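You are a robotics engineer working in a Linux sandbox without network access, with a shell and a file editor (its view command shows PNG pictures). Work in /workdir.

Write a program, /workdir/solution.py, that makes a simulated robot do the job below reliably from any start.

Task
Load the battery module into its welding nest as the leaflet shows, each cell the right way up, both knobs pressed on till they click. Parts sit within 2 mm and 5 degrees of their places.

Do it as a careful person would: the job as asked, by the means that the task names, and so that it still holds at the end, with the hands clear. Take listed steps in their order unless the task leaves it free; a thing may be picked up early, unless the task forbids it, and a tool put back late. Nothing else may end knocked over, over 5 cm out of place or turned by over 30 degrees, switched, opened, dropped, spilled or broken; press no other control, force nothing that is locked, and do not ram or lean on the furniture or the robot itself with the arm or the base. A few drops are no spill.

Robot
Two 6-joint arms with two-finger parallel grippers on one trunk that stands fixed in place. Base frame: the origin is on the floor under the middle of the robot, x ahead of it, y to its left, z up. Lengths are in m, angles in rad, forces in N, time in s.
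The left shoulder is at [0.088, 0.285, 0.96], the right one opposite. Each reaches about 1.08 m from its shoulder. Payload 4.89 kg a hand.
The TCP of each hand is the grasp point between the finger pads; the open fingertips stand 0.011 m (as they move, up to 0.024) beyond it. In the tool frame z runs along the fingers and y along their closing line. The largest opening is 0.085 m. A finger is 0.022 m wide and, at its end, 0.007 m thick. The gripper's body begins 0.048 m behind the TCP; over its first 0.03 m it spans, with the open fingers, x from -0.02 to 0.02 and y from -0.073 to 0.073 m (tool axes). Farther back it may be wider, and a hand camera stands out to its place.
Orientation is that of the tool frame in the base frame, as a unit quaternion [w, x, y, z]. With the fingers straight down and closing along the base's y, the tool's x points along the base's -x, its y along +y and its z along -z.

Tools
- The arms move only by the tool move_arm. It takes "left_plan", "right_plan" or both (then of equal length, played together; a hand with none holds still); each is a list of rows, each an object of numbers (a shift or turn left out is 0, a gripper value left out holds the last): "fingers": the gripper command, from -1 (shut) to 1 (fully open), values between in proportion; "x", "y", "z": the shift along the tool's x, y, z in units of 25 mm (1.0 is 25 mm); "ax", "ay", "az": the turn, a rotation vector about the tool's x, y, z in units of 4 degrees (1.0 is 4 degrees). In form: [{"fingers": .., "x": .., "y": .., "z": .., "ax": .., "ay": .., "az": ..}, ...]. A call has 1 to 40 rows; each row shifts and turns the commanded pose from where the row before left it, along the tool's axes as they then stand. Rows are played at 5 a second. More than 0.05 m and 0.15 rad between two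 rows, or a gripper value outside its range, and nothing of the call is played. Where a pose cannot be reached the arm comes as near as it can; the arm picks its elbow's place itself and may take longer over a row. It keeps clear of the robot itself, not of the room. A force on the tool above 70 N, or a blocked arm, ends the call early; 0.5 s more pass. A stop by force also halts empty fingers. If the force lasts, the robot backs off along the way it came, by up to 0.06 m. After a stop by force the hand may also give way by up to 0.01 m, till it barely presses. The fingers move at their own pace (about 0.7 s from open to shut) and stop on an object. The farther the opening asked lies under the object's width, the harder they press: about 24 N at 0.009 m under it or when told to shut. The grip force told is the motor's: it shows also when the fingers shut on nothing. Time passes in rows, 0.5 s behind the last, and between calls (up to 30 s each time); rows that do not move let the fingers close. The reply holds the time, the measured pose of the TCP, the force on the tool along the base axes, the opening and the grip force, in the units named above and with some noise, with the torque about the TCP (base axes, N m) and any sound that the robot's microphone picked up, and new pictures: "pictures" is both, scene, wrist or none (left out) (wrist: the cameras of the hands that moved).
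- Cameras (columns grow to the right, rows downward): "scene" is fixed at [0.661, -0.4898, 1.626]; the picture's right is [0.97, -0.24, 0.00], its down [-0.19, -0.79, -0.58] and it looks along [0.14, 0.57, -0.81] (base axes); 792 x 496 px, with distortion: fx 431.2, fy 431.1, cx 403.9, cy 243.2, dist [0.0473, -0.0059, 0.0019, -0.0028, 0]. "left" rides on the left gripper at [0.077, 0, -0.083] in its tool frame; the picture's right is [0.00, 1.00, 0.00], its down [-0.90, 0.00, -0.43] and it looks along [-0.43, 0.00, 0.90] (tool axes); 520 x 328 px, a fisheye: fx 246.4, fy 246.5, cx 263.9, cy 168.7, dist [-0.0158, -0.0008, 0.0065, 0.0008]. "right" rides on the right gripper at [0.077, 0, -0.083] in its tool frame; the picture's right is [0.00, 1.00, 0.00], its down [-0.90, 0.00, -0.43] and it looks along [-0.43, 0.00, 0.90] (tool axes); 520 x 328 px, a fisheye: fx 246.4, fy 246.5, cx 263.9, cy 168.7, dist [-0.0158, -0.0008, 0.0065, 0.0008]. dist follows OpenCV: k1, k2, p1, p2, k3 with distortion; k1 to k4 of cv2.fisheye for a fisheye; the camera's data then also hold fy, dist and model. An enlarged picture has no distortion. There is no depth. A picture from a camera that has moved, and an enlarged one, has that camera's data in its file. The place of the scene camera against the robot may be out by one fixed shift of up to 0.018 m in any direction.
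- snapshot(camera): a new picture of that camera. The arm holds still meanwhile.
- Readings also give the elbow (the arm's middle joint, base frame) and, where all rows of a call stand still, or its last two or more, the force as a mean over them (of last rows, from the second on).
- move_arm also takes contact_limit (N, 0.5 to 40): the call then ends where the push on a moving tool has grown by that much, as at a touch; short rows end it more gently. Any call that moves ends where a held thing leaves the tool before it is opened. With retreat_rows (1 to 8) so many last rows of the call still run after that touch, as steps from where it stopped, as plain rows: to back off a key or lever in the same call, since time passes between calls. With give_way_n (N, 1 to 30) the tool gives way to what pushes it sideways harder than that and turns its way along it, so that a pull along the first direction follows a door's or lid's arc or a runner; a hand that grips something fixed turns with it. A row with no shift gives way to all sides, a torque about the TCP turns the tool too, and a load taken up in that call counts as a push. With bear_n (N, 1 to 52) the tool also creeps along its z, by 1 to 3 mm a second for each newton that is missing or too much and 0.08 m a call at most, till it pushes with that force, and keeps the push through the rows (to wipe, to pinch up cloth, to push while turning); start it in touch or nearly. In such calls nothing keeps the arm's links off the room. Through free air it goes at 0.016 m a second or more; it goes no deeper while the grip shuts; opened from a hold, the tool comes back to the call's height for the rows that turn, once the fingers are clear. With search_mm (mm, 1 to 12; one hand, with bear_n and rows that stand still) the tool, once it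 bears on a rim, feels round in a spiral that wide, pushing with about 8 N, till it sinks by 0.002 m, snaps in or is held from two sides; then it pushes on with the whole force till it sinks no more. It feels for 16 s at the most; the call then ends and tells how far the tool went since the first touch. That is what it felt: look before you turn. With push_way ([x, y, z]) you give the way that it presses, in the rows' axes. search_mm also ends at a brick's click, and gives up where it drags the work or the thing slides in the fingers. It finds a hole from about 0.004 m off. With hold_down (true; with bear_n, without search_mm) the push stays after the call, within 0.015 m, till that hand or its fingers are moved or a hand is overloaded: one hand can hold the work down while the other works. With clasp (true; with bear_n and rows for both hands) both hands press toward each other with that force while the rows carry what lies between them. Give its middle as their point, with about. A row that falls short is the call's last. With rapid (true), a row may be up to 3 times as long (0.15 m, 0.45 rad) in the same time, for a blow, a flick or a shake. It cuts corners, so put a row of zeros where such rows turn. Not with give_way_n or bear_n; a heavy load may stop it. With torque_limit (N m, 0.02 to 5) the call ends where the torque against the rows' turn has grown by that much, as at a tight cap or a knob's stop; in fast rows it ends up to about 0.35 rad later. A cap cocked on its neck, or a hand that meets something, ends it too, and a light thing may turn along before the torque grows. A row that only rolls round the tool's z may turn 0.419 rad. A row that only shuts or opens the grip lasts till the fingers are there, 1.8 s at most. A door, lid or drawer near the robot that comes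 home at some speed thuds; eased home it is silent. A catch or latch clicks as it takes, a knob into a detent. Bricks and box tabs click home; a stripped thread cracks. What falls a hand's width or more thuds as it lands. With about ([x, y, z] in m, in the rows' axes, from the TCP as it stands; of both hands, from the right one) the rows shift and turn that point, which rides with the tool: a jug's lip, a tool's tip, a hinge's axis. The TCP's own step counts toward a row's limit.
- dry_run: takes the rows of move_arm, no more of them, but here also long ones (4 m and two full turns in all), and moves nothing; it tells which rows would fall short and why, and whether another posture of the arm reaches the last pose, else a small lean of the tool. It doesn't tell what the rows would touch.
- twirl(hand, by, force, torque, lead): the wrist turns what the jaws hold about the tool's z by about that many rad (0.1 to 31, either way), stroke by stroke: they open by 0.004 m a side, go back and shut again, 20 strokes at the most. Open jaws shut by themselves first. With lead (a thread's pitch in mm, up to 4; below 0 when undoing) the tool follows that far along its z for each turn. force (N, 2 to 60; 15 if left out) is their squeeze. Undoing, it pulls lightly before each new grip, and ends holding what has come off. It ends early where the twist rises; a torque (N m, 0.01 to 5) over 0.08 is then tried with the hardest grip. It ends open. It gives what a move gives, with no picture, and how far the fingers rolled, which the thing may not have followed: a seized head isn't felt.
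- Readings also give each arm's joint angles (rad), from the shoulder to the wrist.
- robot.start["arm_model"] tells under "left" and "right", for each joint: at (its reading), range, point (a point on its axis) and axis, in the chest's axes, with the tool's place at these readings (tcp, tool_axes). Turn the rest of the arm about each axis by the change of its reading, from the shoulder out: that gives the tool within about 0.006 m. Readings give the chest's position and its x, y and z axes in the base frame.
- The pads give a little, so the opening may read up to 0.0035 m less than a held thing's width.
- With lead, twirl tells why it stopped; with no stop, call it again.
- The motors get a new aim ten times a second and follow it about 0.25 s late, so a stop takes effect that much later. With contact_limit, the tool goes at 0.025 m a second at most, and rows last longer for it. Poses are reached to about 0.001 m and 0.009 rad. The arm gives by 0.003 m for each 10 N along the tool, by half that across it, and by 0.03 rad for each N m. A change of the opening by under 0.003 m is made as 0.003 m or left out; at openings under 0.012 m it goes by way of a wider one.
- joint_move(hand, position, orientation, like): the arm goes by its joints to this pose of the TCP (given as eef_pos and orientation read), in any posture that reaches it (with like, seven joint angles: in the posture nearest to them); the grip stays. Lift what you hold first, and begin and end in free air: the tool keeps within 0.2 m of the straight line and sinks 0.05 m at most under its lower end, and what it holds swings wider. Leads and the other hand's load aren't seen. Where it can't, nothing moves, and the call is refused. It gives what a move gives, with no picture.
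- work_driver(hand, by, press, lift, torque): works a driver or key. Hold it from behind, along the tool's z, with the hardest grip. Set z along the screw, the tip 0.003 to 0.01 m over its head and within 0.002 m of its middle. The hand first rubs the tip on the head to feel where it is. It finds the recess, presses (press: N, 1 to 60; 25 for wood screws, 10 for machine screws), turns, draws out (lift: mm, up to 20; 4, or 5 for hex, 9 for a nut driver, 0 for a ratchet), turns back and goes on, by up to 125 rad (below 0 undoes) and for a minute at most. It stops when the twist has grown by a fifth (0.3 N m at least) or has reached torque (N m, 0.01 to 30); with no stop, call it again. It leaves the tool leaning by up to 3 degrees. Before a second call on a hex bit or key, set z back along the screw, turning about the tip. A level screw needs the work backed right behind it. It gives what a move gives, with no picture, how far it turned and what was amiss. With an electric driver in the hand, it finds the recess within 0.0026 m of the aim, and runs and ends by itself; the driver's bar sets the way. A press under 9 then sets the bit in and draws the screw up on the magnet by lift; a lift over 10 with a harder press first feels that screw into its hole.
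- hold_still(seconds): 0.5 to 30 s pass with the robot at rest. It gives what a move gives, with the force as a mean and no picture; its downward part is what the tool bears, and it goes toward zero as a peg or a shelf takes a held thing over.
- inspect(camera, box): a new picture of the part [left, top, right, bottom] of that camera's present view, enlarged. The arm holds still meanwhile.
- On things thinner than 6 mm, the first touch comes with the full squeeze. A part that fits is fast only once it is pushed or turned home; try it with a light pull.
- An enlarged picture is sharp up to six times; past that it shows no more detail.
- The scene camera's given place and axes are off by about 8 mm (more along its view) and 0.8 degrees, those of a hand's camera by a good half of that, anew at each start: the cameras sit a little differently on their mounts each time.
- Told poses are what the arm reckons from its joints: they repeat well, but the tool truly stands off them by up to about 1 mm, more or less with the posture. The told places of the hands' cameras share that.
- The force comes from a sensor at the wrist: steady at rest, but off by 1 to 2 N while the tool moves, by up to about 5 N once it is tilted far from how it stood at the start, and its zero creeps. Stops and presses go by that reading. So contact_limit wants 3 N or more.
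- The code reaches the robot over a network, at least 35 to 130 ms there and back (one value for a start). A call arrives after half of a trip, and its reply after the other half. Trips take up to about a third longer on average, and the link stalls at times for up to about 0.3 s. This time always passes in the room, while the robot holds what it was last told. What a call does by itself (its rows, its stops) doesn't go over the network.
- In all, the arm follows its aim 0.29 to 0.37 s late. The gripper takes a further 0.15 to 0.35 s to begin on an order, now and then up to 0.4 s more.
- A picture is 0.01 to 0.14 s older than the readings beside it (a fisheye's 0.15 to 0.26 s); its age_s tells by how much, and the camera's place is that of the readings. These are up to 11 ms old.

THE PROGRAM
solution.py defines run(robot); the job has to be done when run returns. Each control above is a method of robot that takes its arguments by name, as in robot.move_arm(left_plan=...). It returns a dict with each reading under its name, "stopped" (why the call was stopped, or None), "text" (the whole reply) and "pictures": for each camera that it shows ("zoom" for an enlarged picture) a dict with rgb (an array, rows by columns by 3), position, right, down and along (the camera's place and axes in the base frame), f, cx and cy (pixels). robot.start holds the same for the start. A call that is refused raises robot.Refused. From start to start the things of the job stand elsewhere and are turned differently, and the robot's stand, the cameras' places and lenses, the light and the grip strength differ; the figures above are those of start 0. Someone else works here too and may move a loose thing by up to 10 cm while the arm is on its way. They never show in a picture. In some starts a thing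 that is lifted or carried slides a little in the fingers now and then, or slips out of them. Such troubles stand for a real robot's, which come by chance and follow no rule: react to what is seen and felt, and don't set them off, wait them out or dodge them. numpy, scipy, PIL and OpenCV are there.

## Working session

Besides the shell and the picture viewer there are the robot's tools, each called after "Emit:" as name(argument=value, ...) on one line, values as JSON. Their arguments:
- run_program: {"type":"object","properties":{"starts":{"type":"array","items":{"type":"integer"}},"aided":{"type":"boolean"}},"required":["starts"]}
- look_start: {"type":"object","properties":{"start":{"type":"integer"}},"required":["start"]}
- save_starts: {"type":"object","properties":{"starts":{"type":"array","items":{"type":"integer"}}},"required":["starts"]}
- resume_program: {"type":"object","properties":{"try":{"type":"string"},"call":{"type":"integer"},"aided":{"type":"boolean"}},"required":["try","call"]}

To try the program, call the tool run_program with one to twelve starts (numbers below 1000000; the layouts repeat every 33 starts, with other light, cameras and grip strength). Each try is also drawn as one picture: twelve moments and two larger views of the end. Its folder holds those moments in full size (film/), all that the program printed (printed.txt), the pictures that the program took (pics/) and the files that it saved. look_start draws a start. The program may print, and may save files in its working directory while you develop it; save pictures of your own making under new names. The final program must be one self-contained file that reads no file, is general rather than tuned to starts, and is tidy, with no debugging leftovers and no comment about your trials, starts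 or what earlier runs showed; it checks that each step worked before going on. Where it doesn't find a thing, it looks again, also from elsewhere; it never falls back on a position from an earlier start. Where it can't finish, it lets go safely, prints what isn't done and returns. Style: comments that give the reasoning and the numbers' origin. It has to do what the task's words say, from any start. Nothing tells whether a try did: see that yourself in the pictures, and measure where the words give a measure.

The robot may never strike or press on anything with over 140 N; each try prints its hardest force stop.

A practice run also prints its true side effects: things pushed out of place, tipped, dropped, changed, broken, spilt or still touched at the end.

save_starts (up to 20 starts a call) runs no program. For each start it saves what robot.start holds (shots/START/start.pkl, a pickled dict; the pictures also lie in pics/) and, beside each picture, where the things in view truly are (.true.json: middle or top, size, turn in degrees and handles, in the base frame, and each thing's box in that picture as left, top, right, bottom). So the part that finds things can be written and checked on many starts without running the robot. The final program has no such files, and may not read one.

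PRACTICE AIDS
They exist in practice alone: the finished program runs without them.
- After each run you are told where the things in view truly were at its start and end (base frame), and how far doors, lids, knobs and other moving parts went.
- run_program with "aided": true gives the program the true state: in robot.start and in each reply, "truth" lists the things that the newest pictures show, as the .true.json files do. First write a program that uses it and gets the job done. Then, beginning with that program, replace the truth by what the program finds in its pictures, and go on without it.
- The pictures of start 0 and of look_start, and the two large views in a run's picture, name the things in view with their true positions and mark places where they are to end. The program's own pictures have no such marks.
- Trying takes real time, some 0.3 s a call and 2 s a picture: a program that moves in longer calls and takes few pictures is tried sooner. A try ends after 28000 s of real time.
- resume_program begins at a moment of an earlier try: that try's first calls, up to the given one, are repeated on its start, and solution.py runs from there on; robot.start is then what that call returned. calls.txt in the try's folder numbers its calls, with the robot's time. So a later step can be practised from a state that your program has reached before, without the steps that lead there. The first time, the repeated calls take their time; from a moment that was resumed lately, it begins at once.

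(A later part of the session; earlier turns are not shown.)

Emit:
run_program(starts=[2,6,10,15,20,29])

```text
start 2: the program ran to its end; ended at 23 s after 18 calls; force stops 0; side effects: none; picture: runs/009_start2/film.png
truly, at the start (base frame, m): insulating plate middle [0.735, -0.31, 0.752], turned -90.0 degrees; lower cell frame middle [1.029, -0.318, 0.775], turned -145.0 degrees; upper cell frame middle [0.816, -0.309, 0.758], turned -90.0 degrees; battery cell middle [0.796, 0.404, 0.775], turned 64.0 degrees; battery cell middle [0.875, 0.378, 0.775], turned -15.0 degrees; battery cell middle [0.828, 0.287, 0.775], turned -90.0 degrees; battery cell middle [0.882, 0.287, 0.775], turned -90.0 degrees; battery cell middle [0.828, 0.235, 0.775], turned -90.0 degrees; battery cell middle [0.882, 0.235, 0.775], turned -90.0 degrees; battery cell middle [0.828, 0.183, 0.775], turned -90.0 degrees; battery cell middle [0.882, 0.183, 0.775], turned -90.0 degrees; battery cell middle [0.717, 0.022, 0.775], turned 122.0 degrees; battery cell middle [0.882, 0.131, 0.775], turned -90.0 degrees; bridge bus bar middle [0.637, -0.021, 0.746], turned 170.0 degrees; bridge bus bar middle [0.913, -0.107, 0.746], turned -104.0 degrees; welding mask middle [0.73, 0.224, 0.75], turned 64.0 degrees
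truly, at the end (base frame, m): insulating plate middle [0.735, -0.31, 0.752], turned -90.0 degrees; lower cell frame middle [1.029, -0.318, 0.775], turned -145.0 degrees; upper cell frame middle [0.816, -0.309, 0.758], turned -90.0 degrees; battery cell middle [0.796, 0.404, 0.775], turned 64.0 degrees; battery cell middle [0.875, 0.378, 0.775], turned -15.0 degrees; battery cell middle [0.828, 0.287, 0.775], turned -90.0 degrees; battery cell middle [0.882, 0.287, 0.775], turned -90.0 degrees; battery cell middle [0.828, 0.235, 0.775], turned -90.0 degrees; battery cell middle [0.882, 0.235, 0.775], turned -90.0 degrees; battery cell middle [0.828, 0.183, 0.775], turned -90.0 degrees; battery cell middle [0.882, 0.183, 0.775], turned -90.0 degrees; battery cell middle [0.717, 0.022, 0.775], turned 122.0 degrees; battery cell middle [0.882, 0.131, 0.775], turned -90.0 degrees; bridge bus bar middle [0.637, -0.021, 0.746], turned 170.0 degrees; bridge bus bar middle [0.913, -0.107, 0.746], turned -104.0 degrees; terminal bus bar middle [0.934, 0.042, 0.746], turned -163.0 degrees

start 6: the program ran to its end; ended at 22 s after 18 calls; force stops 0; side effects: none; picture: runs/009_start6/film.png
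truly, at the start (base frame, m): insulating plate middle [0.731, -0.428, 0.752], turned -92.0 degrees; lower cell frame middle [0.933, -0.325, 0.776], turned -98.0 degrees; upper cell frame middle [0.826, -0.41, 0.758], turned -90.0 degrees; battery cell middle [0.828, 0.239, 0.775], turned -90.0 degrees; battery cell middle [1.024, 0.262, 0.775], turned 57.0 degrees; battery cell middle [0.828, 0.187, 0.775], turned -90.0 degrees; battery cell middle [0.882, 0.187, 0.775], turned -90.0 degrees; battery cell middle [0.828, 0.135, 0.775], turned -90.0 degrees; battery cell middle [0.882, 0.135, 0.775], turned -90.0 degrees; battery cell middle [0.828, 0.083, 0.775], turned -90.0 degrees; battery cell middle [0.882, 0.083, 0.775], turned -90.0 degrees; battery cell middle [0.781, -0.016, 0.775], turned -112.0 degrees; battery cell middle [0.882, 0.031, 0.775], turned -90.0 degrees; bridge bus bar middle [0.735, -0.149, 0.746], turned 37.0 degrees; bridge bus bar middle [0.634, -0.088, 0.746], turned -67.0 degrees; terminal bus bar middle [1.017, 0.027, 0.746], turned 70.0 degrees
truly, at the end (base frame, m): insulating plate middle [0.731, -0.428, 0.752], turned -92.0 degrees; lower cell frame middle [0.933, -0.325, 0.776], turned -98.0 degrees; upper cell frame middle [0.826, -0.41, 0.758], turned -90.0 degrees; battery cell middle [0.828, 0.239, 0.775], turned -90.0 degrees; battery cell middle [1.024, 0.262, 0.775], turned 57.0 degrees; battery cell middle [0.828, 0.187, 0.775], turned -90.0 degrees; battery cell middle [0.882, 0.187, 0.775], turned -90.0 degrees; battery cell middle [0.828, 0.135, 0.775], turned -90.0 degrees; battery cell middle [0.882, 0.135, 0.775], turned -90.0 degrees; battery cell middle [0.828, 0.083, 0.775], turned -90.0 degrees; battery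 cell middle [0.882, 0.083, 0.775], turned -90.0 degrees; battery cell middle [0.781, -0.016, 0.775], turned -112.0 degrees; battery cell middle [0.882, 0.031, 0.775], turned -90.0 degrees; bridge bus bar middle [0.735, -0.149, 0.746], turned 37.0 degrees; bridge bus bar middle [0.634, -0.088, 0.746], turned -67.0 degrees; terminal bus bar middle [1.017, 0.027, 0.746], turned 70.0 degrees

start 10: the program ran to its end; ended at 23 s after 18 calls; force stops 0; side effects: none; picture: runs/009_start10/film.png
truly, at the start (base frame, m): insulating plate middle [0.69, -0.395, 0.752], turned -91.0 degrees; lower cell frame middle [0.99, -0.398, 0.777], turned -43.0 degrees; upper cell frame middle [0.826, -0.36, 0.758], turned -90.0 degrees; battery cell middle [0.791, 0.284, 0.775], turned 58.0 degrees; battery cell middle [0.945, 0.334, 0.775], turned -9.0 degrees; battery cell middle [0.828, 0.237, 0.775], turned -90.0 degrees; battery cell middle [0.882, 0.237, 0.775], turned -90.0 degrees; battery cell middle [0.828, 0.185, 0.775], turned -90.0 degrees; battery cell middle [0.882, 0.185, 0.775], turned -90.0 degrees; battery cell middle [0.828, 0.133, 0.775], turned -90.0 degrees; battery cell middle [0.882, 0.133, 0.775], turned -90.0 degrees; battery cell middle [0.796, 0.031, 0.775], turned 58.0 degrees; battery cell middle [0.882, 0.081, 0.775], turned -90.0 degrees; bridge bus bar middle [0.941, -0.07, 0.746], turned -90.0 degrees; bridge bus bar middle [0.655, 0.019, 0.746], turned -6.0 degrees; terminal bus bar middle [0.766, -0.114, 0.746], turned -12.0 degrees
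truly, at the end (base frame, m): insulating plate middle [0.69, -0.395, 0.752], turned -91.0 degrees; lower cell frame middle [0.99, -0.398, 0.777], turned -43.0 degrees; upper cell frame middle [0.826, -0.36, 0.758], turned -90.0 degrees; battery cell middle [0.791, 0.284, 0.775], turned 58.0 degrees; battery cell middle [0.945, 0.334, 0.775], turned -9.0 degrees; battery cell middle [0.828, 0.237, 0.775], turned -90.0 degrees; battery cell middle [0.882, 0.237, 0.775], turned -90.0 degrees; battery cell middle [0.828, 0.185, 0.775], turned -90.0 degrees; battery cell middle [0.882, 0.185, 0.775], turned -90.0 degrees; battery cell middle [0.828, 0.133, 0.775], turned -90.0 degrees; battery cell middle [0.882, 0.133, 0.775], turned -90.0 degrees; battery cell middle [0.796, 0.031, 0.775], turned 58.0 degrees; battery cell middle [0.882, 0.081, 0.775], turned -90.0 degrees; bridge bus bar middle [0.941, -0.07, 0.746], turned -90.0 degrees; bridge bus bar middle [0.655, 0.019, 0.746], turned -6.0 degrees; terminal bus bar middle [0.766, -0.114, 0.746], turned -12.0 degrees

start 15: the program ran to its end; ended at 24 s after 18 calls; force stops 0; side effects: none; picture: runs/009_start15/film.png
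truly, at the start (base frame, m): insulating plate middle [0.743, -0.135, 0.75], turned -86.0 degrees; lower cell frame middle [0.967, -0.269, 0.778], turned -8.0 degrees; upper cell frame middle [0.824, -0.19, 0.758], turned -89.0 degrees; battery cell middle [0.828, 0.439, 0.775], turned -90.0 degrees; battery cell middle [0.933, 0.427, 0.775], turned 43.0 degrees; battery cell middle [0.828, 0.387, 0.775], turned -90.0 degrees; battery cell middle [0.882, 0.387, 0.775], turned -90.0 degrees; battery cell middle [0.828, 0.335, 0.775], turned -90.0 degrees; battery cell middle [0.882, 0.335, 0.775], turned -90.0 degrees; battery cell middle [0.828, 0.283, 0.775], turned -90.0 degrees; battery cell middle [0.882, 0.283, 0.775], turned -90.0 degrees; battery cell middle [0.658, 0.096, 0.775], turned 177.0 degrees; battery cell middle [0.882, 0.231, 0.775], turned -90.0 degrees; bridge bus bar middle [0.709, 0.11, 0.746], turned 0.0 degrees; bridge bus bar middle [0.913, 0.001, 0.746], turned 77.0 degrees; terminal bus bar middle [0.973, -0.123, 0.746], turned -163.0 degrees
truly, at the end (base frame, m): insulating plate middle [0.743, -0.135, 0.75], turned -86.0 degrees; lower cell frame middle [0.967, -0.269, 0.778], turned -8.0 degrees; upper cell frame middle [0.824, -0.19, 0.758], turned -89.0 degrees; battery cell middle [0.828, 0.439, 0.775], turned -90.0 degrees; battery cell middle [0.933, 0.427, 0.775], turned 43.0 degrees; battery cell middle [0.828, 0.387, 0.775], turned -90.0 degrees; battery cell middle [0.882, 0.387, 0.775], turned -90.0 degrees; battery cell middle [0.828, 0.335, 0.775], turned -90.0 degrees; battery cell middle [0.882, 0.335, 0.775], turned -90.0 degrees; battery cell middle [0.828, 0.283, 0.775], turned -90.0 degrees; battery cell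 middle [0.882, 0.283, 0.775], turned -90.0 degrees; battery cell middle [0.658, 0.096, 0.775], turned 177.0 degrees; battery cell middle [0.882, 0.231, 0.775], turned -90.0 degrees; bridge bus bar middle [0.709, 0.11, 0.746], turned 0.0 degrees; bridge bus bar middle [0.913, 0.001, 0.746], turned 77.0 degrees; terminal bus bar middle [0.973, -0.123, 0.746], turned -163.0 degrees

start 20: the program ran to its end; ended at 24 s after 18 calls; force stops 0; side effects: none; picture: runs/009_start20/film.png
truly, at the start (base frame, m): insulating plate middle [0.703, -0.397, 0.748], turned -97.0 degrees; lower cell frame middle [0.937, -0.444, 0.777], turned 74.0 degrees; upper cell frame middle [0.826, -0.51, 0.758], turned -90.0 degrees; battery cell middle [0.798, 0.216, 0.775], turned 169.0 degrees; battery cell middle [0.874, 0.189, 0.775], turned 13.0 degrees; battery cell middle [0.828, 0.087, 0.775], turned -90.0 degrees; battery cell middle [0.918, 0.074, 0.775], turned 154.0 degrees; battery cell middle [0.828, 0.035, 0.775], turned -90.0 degrees; battery cell middle [0.882, 0.035, 0.775], turned -90.0 degrees; battery cell middle [0.828, -0.017, 0.775], turned -90.0 degrees; battery cell middle [0.882, -0.017, 0.775], turned -90.0 degrees; battery cell middle [0.802, -0.113, 0.775], turned 2.0 degrees; battery cell middle [0.893, -0.112, 0.775], turned 65.0 degrees; bridge bus bar middle [0.649, -0.165, 0.746], turned 173.0 degrees; bridge bus bar middle [0.676, -0.022, 0.746], turned -61.0 degrees; terminal bus bar middle [0.926, -0.202, 0.746], turned 25.0 degrees
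truly, at the end (base frame, m): insulating plate middle [0.703, -0.397, 0.748], turned -97.0 degrees; lower cell frame middle [0.937, -0.444, 0.777], turned 74.0 degrees; upper cell frame middle [0.826, -0.51, 0.758], turned -90.0 degrees; battery cell middle [0.798, 0.216, 0.775], turned 169.0 degrees; battery cell middle [0.874, 0.189, 0.775], turned 13.0 degrees; battery cell middle [0.828, 0.087, 0.775], turned -90.0 degrees; battery cell middle [0.918, 0.074, 0.775], turned 154.0 degrees; battery cell middle [0.828, 0.035, 0.775], turned -90.0 degrees; battery cell middle [0.882, 0.035, 0.775], turned -90.0 degrees; battery cell middle [0.828, -0.017, 0.775], turned -90.0 degrees; battery cell middle [0.882, -0.017, 0.775], turned -90.0 degrees; battery cell middle [0.802, -0.113, 0.775], turned 2.0 degrees; battery cell middle [0.893, -0.112, 0.775], turned 65.0 degrees; bridge bus bar middle [0.649, -0.165, 0.746], turned 173.0 degrees; bridge bus bar middle [0.676, -0.022, 0.746], turned -61.0 degrees; terminal bus bar middle [0.926, -0.202, 0.746], turned 25.0 degrees

start 29: the program ran to its end; ended at 24 s after 18 calls; force stops 0; side effects: none; picture: runs/009_start29/film.png
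truly, at the start (base frame, m): insulating plate middle [0.735, -0.31, 0.752], turned -90.0 degrees; lower cell frame middle [0.869, -0.29, 0.779], turned 120.0 degrees; upper cell frame middle [0.736, 0.027, 0.748], turned 87.0 degrees; battery cell middle [0.828, 0.339, 0.775], turned -90.0 degrees; battery cell middle [1.005, 0.306, 0.775], turned 31.0 degrees; battery cell middle [0.828, 0.287, 0.775], turned -90.0 degrees; battery cell middle [0.933, 0.212, 0.775], turned 30.0 degrees; battery cell middle [0.828, 0.235, 0.775], turned -90.0 degrees; battery cell middle [0.882, 0.235, 0.775], turned -90.0 degrees; battery cell middle [0.828, 0.183, 0.775], turned -90.0 degrees; battery cell middle [0.882, 0.183, 0.775], turned -90.0 degrees; battery cell middle [0.828, 0.131, 0.775], turned -90.0 degrees; battery cell middle [0.882, 0.131, 0.775], turned -90.0 degrees; bridge bus bar middle [0.644, 0.047, 0.746], turned -115.0 degrees; bridge bus bar middle [0.943, 0.151, 0.746], turned -15.0 degrees; terminal bus bar middle [0.908, -0.038, 0.746], turned 15.0 degrees
truly, at the end (base frame, m): insulating plate middle [0.735, -0.31, 0.752], turned -90.0 degrees; lower cell frame middle [0.869, -0.29, 0.779], turned 120.0 degrees; upper cell frame middle [0.736, 0.027, 0.748], turned 87.0 degrees; battery cell middle [0.828, 0.339, 0.775], turned -90.0 degrees; battery cell middle [1.005, 0.306, 0.775], turned 31.0 degrees; battery cell middle [0.828, 0.287, 0.775], turned -90.0 degrees; battery cell middle [0.933, 0.212, 0.775], turned 30.0 degrees; battery cell middle [0.828, 0.235, 0.775], turned -90.0 degrees; battery cell middle [0.882, 0.235, 0.775], turned -90.0 degrees; battery cell middle [0.828, 0.183, 0.775], turned -90.0 degrees; battery cell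 middle [0.882, 0.183, 0.775], turned -90.0 degrees; battery cell middle [0.828, 0.131, 0.775], turned -90.0 degrees; battery cell middle [0.882, 0.131, 0.775], turned -90.0 degrees; bridge bus bar middle [0.644, 0.047, 0.746], turned -115.0 degrees; bridge bus bar middle [0.943, 0.151, 0.746], turned -15.0 degrees; terminal bus bar middle [0.908, -0.038, 0.746], turned 15.0 degrees
```

```bash
cd /workdir; ls dev runs; wc -l dev/*.py; cat dev/a_geom.py
```

```text
dev:
C_left1.pkl
C_right1.pkl
a_geom.py
b_shape.py
base0.py
c_parts.py
d_vision.py
ex1.py
ex2.py
ex3.py
ex4.py
ex5.py
ex_base.py
fit1.pkl
mont.py
off.py
t1.py
t2.py
t3.py
t4.py
t5.py
t6.py

runs:
002_start1
004_start1
005_start1
006_start1
007_start1
008_start1
009_start10
009_start15
009_start2
009_start20
009_start29
009_start6
  153 dev/a_geom.py
  145 dev/b_shape.py
   55 dev/base0.py
  171 dev/c_parts.py
  178 dev/d_vision.py
   25 dev/ex1.py
   18 dev/ex2.py
   35 dev/ex3.py
   22 dev/ex4.py
   11 dev/ex5.py
   51 dev/ex_base.py
   12 dev/mont.py
   72 dev/off.py
   13 dev/t1.py
   20 dev/t2.py
   64 dev/t3.py
   33 dev/t4.py
   15 dev/t5.py
   36 dev/t6.py
 1129 total
import itertools

import cv2
import numpy as np
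from scipy.spatial.transform import Rotation

MM = 0.001
DEG = np.pi / 180
EX, EY, EZ = np.eye(3)


# ----------------------------------------------------------------------------------------------
# Poses are 4 x 4 matrices.
# ----------------------------------------------------------------------------------------------

def pose(p=(0, 0, 0), rotation=None):
    T = np.eye(4)
    T[:3, 3] = p
    if rotation is not None:
        T[:3, :3] = rotation
    return T


def turn(vector):
    return Rotation.from_rotvec(np.array(vector, float)).as_matrix()


def turn_vector(rotation):
    return Rotation.from_matrix(rotation).as_rotvec()


def shift(x=0.0, y=0.0, z=0.0):
    return pose((x, y, z))


def spin(axis, angle):
    return pose(rotation=turn(np.asarray(axis) * angle))


def inv(T):
    return pose(-T[:3, :3].T @ T[:3, 3], T[:3, :3].T)


def apply(T, points):
    return np.asarray(points, float) @ T[:3, :3].T + T[:3, 3]


def nudge(T, step):
    """T after a small step (shift, turn) in its own axes."""
    return T @ pose(step[:3], turn(step[3:]))


def offset(A, B):
    """The step that nudges A onto B."""
    D = inv(A) @ B
    return np.r_[D[:3, 3], turn_vector(D[:3, :3])]


def unit(v):
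    v = np.asarray(v, float)
    return v / np.maximum(np.linalg.norm(v, axis=-1, keepdims=True), 1e-12)


def wrap(angle):
    return (angle + np.pi) % (2 * np.pi) - np.pi


def yaw_of(T):
    return np.arctan2(T[1, 0], T[0, 0])


def tilt_of(T):
    return np.arccos(np.clip(T[2, 2], -1, 1))


def flat(x, y, z, yaw=0.0):
    return pose((x, y, z), turn(EZ * yaw))


def raised(T, height):
    return shift(z=height) @ T


def apart(A, B):
    return np.linalg.norm(A[:3, 3] - B[:3, 3])


def pointing_down(heading, pitch=0.0):
    """Tool orientation whose x (the camera's side) has this heading; pitch lifts the camera's side."""
    return spin(EZ, heading) @ spin(EX, np.pi) @ spin(EY, pitch)


class Kinematics:
    """Closed-form model of one arm (three parallel joints between a vertical one and a wrist)."""

    def __init__(self, model, chest):
        points, axes = np.array(model["point"]), np.array(model["axis"])
        self.side = np.sign(axes[0, 2])
        self.foot = np.asarray(chest) + np.r_[points[0, :2], points[1, 2]]
        across = axes[1]
        in_plane = lambda v: np.linalg.norm(v - (v @ across) * across)
        self.upper = in_plane(points[3] - points[1])
        self.fore = in_plane(points[4] - points[3])
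        self.wrist = abs((points[6] - points[5]) @ axes[5])
        self.hand = abs((np.array(model["tcp"]) - points[5]) @ axes[6])
        self.aside = (points[5] - points[0]) @ across
        self.limits = np.delete(np.array(model["range"]), 2, axis=0) + [0.1, -0.1]
        self.limits[2, 0] = 0.42   # a nearly straight elbow tracks badly; this costs 2 cm of reach
        self.limits[4] = 0.3, np.pi - 0.3   # stay off the wrist's singular postures

    def plane(self, q0):
        a = self.side * q0
        return np.array([np.cos(a), np.sin(a), 0]), np.array([-np.sin(a), np.cos(a), 0])

    def links(self, q):
        """Elbow, the wrist's three joints, and the tool's pose."""
        u, v = self.plane(q[0])
        elbow = self.foot + self.upper * (np.sin(q[1]) * u + np.cos(q[1]) * EZ)
        first = elbow + self.fore * (np.sin(q[1] + q[2]) * u + np.cos(q[1] + q[2]) * EZ)
        dip = q[1] + q[2] - q[3]
        e = np.cos(dip) * u - np.sin(dip) * EZ
        second = first + self.aside * v
        third = second + self.wrist * e
        z = -(np.cos(dip) * EZ + np.sin(dip) * u) * np.sin(q[4]) + self.side * np.cos(q[4]) * v
        x = -e * np.cos(q[5]) - self.side * np.sin(q[5]) * np.cross(z, e)
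        return elbow, first, second, third, pose(third + self.hand * z, np.c_[x, np.cross(z, x), z])

    def forward(self, q):
        return self.links(q)[-1]

    def joints(self, T, slack=0.0):
        """Elbow-up joint angles for a tool pose, or None where it is out of reach."""
        x, z = T[:3, 0], T[:3, 2]
        w = T[:3, 3] - self.hand * z - self.foot
        r = np.hypot(w[0], w[1])
        if r < 0.25:
            return None
        q0 = self.side * (np.arctan2(w[1], w[0]) - np.arcsin(self.aside / r))
        u, v = self.plane(q0)
        q4 = np.arccos(np.clip(self.side * z @ v, -1, 1))
        dip = np.arctan2(-z @ u, -z[2])
        e = np.cos(dip) * u - np.sin(dip) * EZ
        a, b = (w - self.wrist * e) @ u, (w - self.wrist * e)[2]
        c = (a * a + b * b - self.upper ** 2 - self.fore ** 2) / (2 * self.upper * self.fore)
        if abs(c) > 1:
            return None
        q2 = np.arccos(c)
        q1 = np.arctan2(a, b) - np.arctan2(self.fore * np.sin(q2), self.upper + self.fore * c)
        q5 = self.side * np.arctan2(np.cross(-e, x) @ z, -e @ x)
        q = np.array([q0, q1, q2, q1 + q2 - dip, q4, q5])
        if np.any(q < self.limits[:, 0] - slack) or np.any(q > self.limits[:, 1] + slack):
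            return None
        return q
```

```bash
cd /workdir; cat dev/b_shape.py dev/c_parts.py
```

```text
# ----------------------------------------------------------------------------------------------
# Shapes: solids for clearance and occlusion, edges for finding a thing's pose in a picture.
# ----------------------------------------------------------------------------------------------

# How a thing stands out from a grey background, as weights on white-balanced red, green, blue.
PLAIN = (0, 0, 0)   # no rule: any change of colour counts
DARK = (-0.33, -0.34, -0.33)
LIGHT = (0.33, 0.34, 0.33)
GREEN = (-0.7, 1.4, -0.7)
WARM = (0.9, 0, -0.9)
RED = (1.0, -0.5, -0.5)
BLUE = (-1.2, 0.4, 0.8)


class Solid:
    """A box or an upright cylinder: half sizes about the origin of its pose."""

    def __init__(self, T, half, round_=False):
        self.T, self.half, self.round = T, np.asarray(half, float), round_
        self.radius = np.linalg.norm(self.half)

    def at(self, T):
        return Solid(T @ self.T, self.half, self.round)

    def grown(self, by):
        return Solid(self.T, self.half + by, self.round)

    def local(self, points):
        return (points - self.T[:3, 3]) @ self.T[:3, :3]

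    def distance(self, points):
        p = self.local(points)
        d = np.abs(p) - self.half
        if self.round:
            d = np.c_[np.hypot(p[:, 0], p[:, 1]) - self.half[0], d[:, 2]]
        return np.linalg.norm(np.maximum(d, 0), axis=1) + np.minimum(d.max(axis=1), 0)

    def hides(self, eye, points):
        """Which of the sight lines from the eye to the points pass through this solid."""
        o = self.local(eye)
        d = self.local(points) - o
        d[np.abs(d) < 1e-9] = 1e-9
        a, b = (-self.half - o) / d, (self.half - o) / d
        enter, leave = np.minimum(a, b).max(axis=1), np.maximum(a, b).min(axis=1)
        if self.round:
            dd = (d[:, :2] ** 2).sum(axis=1)
            middle = -(d[:, :2] @ o[:2]) / dd
            square = middle ** 2 - (o[:2] @ o[:2] - self.half[0] ** 2) / dd
            root = np.sqrt(np.maximum(square, 0))
            enter, leave = np.maximum(enter, middle - root), np.minimum(leave, middle + root)
        return np.maximum(enter, 0) < np.minimum(leave, 1) - 1e-9

    def skin(self, spacing):
        """Points on the surface."""
        grid = [np.linspace(-h, h, max(2, int(np.ceil(2 * h / spacing)) + 1)) for h in self.half]
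        if self.round:
            a = np.linspace(0, 2 * np.pi, max(8, int(2 * np.pi * self.half[0] / spacing)), endpoint=False)
            p = [(self.half[0] * np.cos(b), self.half[0] * np.sin(b), z) for b in a for z in grid[2]]
            p += [(0, 0, -self.half[2]), (0, 0, self.half[2])]
        else:
            p = np.array(list(itertools.product(*grid)))
            p = p[(np.abs(p) > self.half - 1e-9).any(axis=1)]
        return apply(self.T, p)


def block(x, y, z):
    """A box from its ranges in mm."""
    ranges = np.sort(np.array([x, y, z], float)) * MM
    return Solid(pose(ranges.mean(axis=1)), np.diff(ranges)[:, 0] / 2)


def drum(x, y, radius, z):
    """An upright cylinder from its middle, radius and range of height in mm."""
    return Solid(shift(x * MM, y * MM, np.mean(z) * MM), np.array([radius, radius, (z[1] - z[0]) / 2]) * MM, True)


def rectangle(x, y, corner=0.0, spacing=3.0):
    """Points (mm) and outward normals along a rectangle's sides, sparing its corners."""
    points, normals = [], []
    for axis, (along, ends) in enumerate(((y, x), (x, y))):
        n = max(2, round((along[1] - along[0] - 2 * corner) / spacing))
        for s in along[0] + corner + (np.arange(n) + 0.5) / n * (along[1] - along[0] - 2 * corner):
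            for end, sign in zip(ends, (-1, 1)):
                points.append((end, s) if axis == 0 else (s, end))
                normals.append((sign, 0) if axis == 0 else (0, sign))
    return np.array(points, float), np.array(normals, float)


def circle(x, y, radius, n=20):
    a = (np.arange(n) + 0.5) * 2 * np.pi / n
    normals = np.c_[np.cos(a), np.sin(a)]
    return normals * radius + (x, y), normals


class Shape:
    """What is known of one kind of thing. All sizes are given in mm, in the thing's own axes."""

    def __init__(self, name):
        self.name, self.solids, self.rods = name, [], []
        self.edges = np.zeros((0, 16))

    def edge(self, outline, z, colour, face=1, hole=False, paint=False, crease=True, faint=False):
        """An edge between an upright wall and the top (face 1) or bottom (face -1), or a painted line."""
        points, normals = outline
        n = len(points)
        wall = np.c_[normals, np.zeros(n)] * (-1 if hole else 1)
        kind = 3 if faint else 2 if paint else int(crease)
        rows = np.c_[points * MM, np.full(n, z * MM), np.cross(EZ, wall), wall,
                     np.tile(np.r_[EZ * face, colour, kind], (n, 1))]
        self.edges = np.vstack([self.edges, rows])

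    def slab(self, outline, z, colour, crease=True):
        self.edge(outline, z[1], colour, crease=crease)
        self.edge(outline, z[0], colour, face=-1, crease=crease)

    def rod(self, x, y, radius, z, colour):
        """The two flanks of an upright cylinder, which depend on where it is seen from."""
        self.rods.append((np.array([x, y]) * MM, radius * MM, np.array(z) * MM, colour))

    def at(self, T):
        return [solid.at(T) for solid in self.solids]

    def seen_from(self, eye):
        """Points, tangents, outward normals and colours of the edges that face the eye."""
        point, tangent, wall, face, colour = (self.edges[:, i:i + 3] for i in range(0, 15, 3))
        kind = self.edges[:, 15]
        view = unit(eye - point)
        a, b = (wall * view).sum(axis=1), (face * view).sum(axis=1)
        outline = np.where(kind == 2, b > 0.1, (a > 0) != (b > 0)) & (kind != 3)
        crease = (kind == 1) & (a > 0.12) & (b > 0.12) | (kind == 3) & (b > 0.12)
        colour = np.where(outline[:, None], colour, 0)
        rows = [np.c_[point, tangent, wall, colour, crease][outline | crease]]
        for middle, radius, z, tint in self.rods:
            d = eye[:2] - middle
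            if np.linalg.norm(d) < 1.3 * radius:
                continue
            heights = np.linspace(z[0], z[1], max(2, round((z[1] - z[0]) / (2.5 * MM))))
            for sign in (-1, 1):
                angle = np.arctan2(d[1], d[0]) + sign * np.arccos(radius / np.linalg.norm(d))
                out = np.array([np.cos(angle), np.sin(angle), 0])
                rows.append([np.r_[middle + radius * out[:2], h, EZ, out, tint, 0] for h in heights])
        rows = np.vstack(rows)
        return rows[:, 0:3], rows[:, 3:6], rows[:, 6:9], rows[:, 9:12], rows[:, 12] > 0


# ----------------------------------------------------------------------------------------------
# The things of the job. Sizes (mm) were measured in calibrated close-up pictures. A part's origin
# is the middle of its underside; x runs along the module toward its right end, as the leaflet
# draws it with the marks in front, and z is up as the part is to be built in.
# ----------------------------------------------------------------------------------------------

COLUMNS = (-52, -26, 0, 26, 52)
POCKETS = [(x, y) for x in COLUMNS for y in (13, -13)]
POSTS = (-80, 80)
OUTLINE = rectangle((-92, 92), (-28, 28), corner=6)   # shared by the four long parts
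NEST_THICKNESS, POST_HEIGHT, CELL_LENGTH, KNOB_HEIGHT = 15 * MM, 107 * MM, 70 * MM, 22.5 * MM


def make_nest():
    s = Shape("nest")   # its origin is on top of the base plate
    s.solids = [block((-109, 109), (-47.5, 47.5), (-15, 0))]
    s.edge(rectangle((-109, 109), (-47.5, 47.5), 4, 8), 0, PLAIN)
    for x in COLUMNS:
        s.edge(rectangle((x - 10, x + 10), (-46, -32), 1, 2.2), 0, PLAIN, paint=True)
    for x in POSTS:
        s.solids.append(drum(x, 0, 5, (0, 106)))
        s.rod(x, 0, 5, (12, 103), PLAIN)
        s.edge(circle(x, 0, 5, 16), 104.5, PLAIN, crease=False)
        for y in (-38, 38):
            s.edge(circle(x * 1.25, y, 4.6, 10), 0.3, PLAIN, paint=True)
    return s


def make_plate():
    s = Shape("insulating plate")
    s.solids = [block((-92, 92), (-28, 28), (0, 4))]
    s.slab(OUTLINE, (0, 4), GREEN, crease=False)
    for x in POSTS:
        s.edge(circle(x, 0, 5.25, 20), 4, GREEN, hole=True, crease=False)
    return s


def make_lower_frame():
    s = Shape("lower cell frame")
    s.solids = [block((-92, 92), (-28, 28), (0, 20))]
    s.slab(OUTLINE, (0, 20), DARK)
    for x, y in POCKETS:
        s.edge(circle(x, y, 12.2, 14), 20, PLAIN, hole=True)
    for x in POSTS:
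        s.solids.append(drum(x, 0, 9.5, (0, 58)))
        s.rod(x, 0, 9.5, (24, 56), DARK)
        s.edge(circle(x, 0, 9.5), 58, DARK)
        s.edge(circle(x, 0, 5.4, 14), 58, PLAIN, hole=True)
    return s


def make_upper_frame():
    s = Shape("upper cell frame")
    s.solids = [block((-92, 92), (-28, 28), (0, 12))]
    s.slab(OUTLINE, (0, 12), WARM)
    s.edge(rectangle((-66, 66), (-28, 28), 1), 16, WARM, crease=False)
    for x, y in POCKETS:
        s.edge(circle(x, y, 10.8, 16), 12, WARM, hole=True, crease=False)
    for x in POSTS:
        s.edge(circle(x, 0, 5.2, 14), 12, WARM, hole=True)
    # Walls 4 mm high part the top into two wide bays for the bridges and a narrow one at the right end.
    s.solids += [block((-66, 66), (25 * side, 28 * side), (11, 16)) for side in (-1, 1)]
    s.solids += [block((x - 1, x + 1), (-28, 28), (11, 16)) for x in (-65, -13, 39, 65)]
    return s


def make_mask():
    s = Shape("welding mask")   # a 5 mm plate on ten nozzles
    s.solids = [block((-92, 92), (-28, 28), (15, 20)), block((-59, 59), (-20, 20), (0, 15))]
    s.slab(rectangle((-92, 92), (-28, 28), 6, 5), (15, 20), PLAIN)
    for x, y in POCKETS:
        s.edge(circle(x, y, 4, 12), 20, LIGHT, hole=True, paint=True)
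    for x in POSTS:
        s.edge(circle(x, 0, 5.3, 14), 20, PLAIN, hole=True, paint=True)
    return s


def make_bridge():
    s = Shape("bridge bus bar")
    s.solids = [block((-24, 24), (-24, 24), (0, 1.4)), block((-3.5, 3.5), (-24, 24), (0, 12))]
    s.slab(rectangle((-24.1, 24.1), (-24.1, 24.1), 1, 2), (0, 1.4), WARM, crease=False)
    s.edge(rectangle((-3.5, 3.5), (-24, 24), 0.5, 2), 11.8, WARM, faint=True)
    return s


def make_terminal():
    s = Shape("terminal bus bar")
    s.solids = [block((-11, 11), (-24, 24), (0, 1.4)), block((9.8, 11.2), (-14, 14), (0, 13))]
    s.slab(rectangle((-11.2, 11.2), (-24.1, 24.1), 1, 2), (0, 1.4), WARM, crease=False)
    s.edge(rectangle((9.9, 11.2), (-14, 14), 0.2, 2), 12.8, WARM, faint=True)
    return s


def make_cell():
    s = Shape("battery cell")   # z points to the red end
    s.solids = [drum(0, 0, 10.5, (0, 69.6))]
    s.rod(0, 0, 10.5, (1, 57), BLUE)
    s.rod(0, 0, 10.5, (61, 69), RED)
    s.edge(circle(0, 0, 10.5, 48), 69.4, RED, crease=False)
    s.edge(circle(0, 0, 4.55, 20), 70, RED, hole=True, paint=True)
    s.edge(circle(0, 0, 10.5, 48), 0.3, BLUE, face=-1, crease=False)
    return s


def make_knob():
    s = Shape("knob")   # its bore opens downward
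    s.solids = [drum(0, 0, 11, (0, 20)), drum(0, 0, 8.5, (20, 22.5))]
    s.rod(0, 0, 10.9, (1, 19), DARK)
    s.edge(circle(0, 0, 10.9, 48), 0.3, DARK, face=-1, crease=False)
    s.edge(circle(0, 0, 10.9, 48), 19.9, DARK, crease=False)
    s.edge(circle(0, 0, 8.5, 30), 22.5, DARK, crease=False)
    return s


NEST, PLATE, LOWER, UPPER, MASK = make_nest(), make_plate(), make_lower_frame(), make_upper_frame(), make_mask()
BRIDGE, TERMINAL, CELL, KNOB = make_bridge(), make_terminal(), make_cell(), make_knob()


# The gripper, in the tool's axes.

def fingertip(opening):
    """How far the fingertips stand beyond the TCP: they ride on 57 mm links (found by touching the table)."""
    return np.sqrt((57 * MM) ** 2 - (opening / 2 - 5.5 * MM) ** 2) - 32.7 * MM


def strut(a, b, width, thickness):
    """A link from a to b (y, z in mm), this wide along x."""
    a, b = np.r_[0, a] * MM, np.r_[0, b] * MM
    z = unit(b - a)
    return Solid(pose((a + b) / 2, np.c_[EX, np.cross(z, EX), z]),
                 (width / 2 * MM, thickness / 2 * MM, np.linalg.norm(b - a) / 2 + 6 * MM))


def finger_solids(opening):
    y, tip = opening / 2 / MM, fingertip(opening) / MM
    solids = []
    for side in (-1, 1):
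        pad = (side * y, side * (y + 7))
        solids += [block((-11, 11), pad, (tip - 38, tip - 3)), block((-8, 8), pad, (tip - 3, tip)),
                   block((-7.5, 7.5), (side * (y + 7), side * (y + 13)), (tip - 42, tip - 5))]
    return solids


def linkage_solids(opening):
    y, tip = opening / 2 / MM, fingertip(opening) / MM
    solids = []
    for side in (-1, 1):
        solids += [strut((side * (y + 7), tip - 48), (side * (y + 25), tip - 53), 28, 20),
                   strut((side * (y + 7), tip - 48), (side * 13, -81), 39, 13),
                   strut((side * (y + 25), tip - 53), (side * (58 + y / 6), -82), 28, 16)]
    return solids


PALM = [block((-20, 20), (-42, 42), (-90, -48))]
HOUSINGS = [drum(0, 0, 43, (-200, -86)), block((-56, -25), (-20, 20), (-132, -88)),   # base, and the box on its back
            block((58, 104), (-18, 18), (-118, -76)), block((30, 90), (-12, 12), (-150, -100))]   # camera, bracket
PADS_AXES = pose(rotation=np.c_[EZ, EX, EY])


def make_pads(opening):
    """Edges of the two pads, in axes whose z is the closing line: far side, tip, and the rubber's front seam."""
    s = Shape("pads")
    y, tip = opening / 2 / MM, fingertip(opening) / MM
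    line = lambda a, b, n, normal: (np.linspace(a, b, n), np.tile(normal, (n, 1)))
    for side in (-1, 1):
        s.edge(line((tip - 35, -11), (tip - 7, -11), 24, (0, -1)), side * y, DARK, face=-side, crease=False)
        s.edge(line((tip, -5), (tip, 4), 16, (1, 0)), side * y, DARK, face=-side, crease=False)
        s.edge(line((tip - 35, 11), (tip - 7, 11), 24, (0, 1)), side * (y + 1.5), DARK, face=-side, paint=True)
    return s
```

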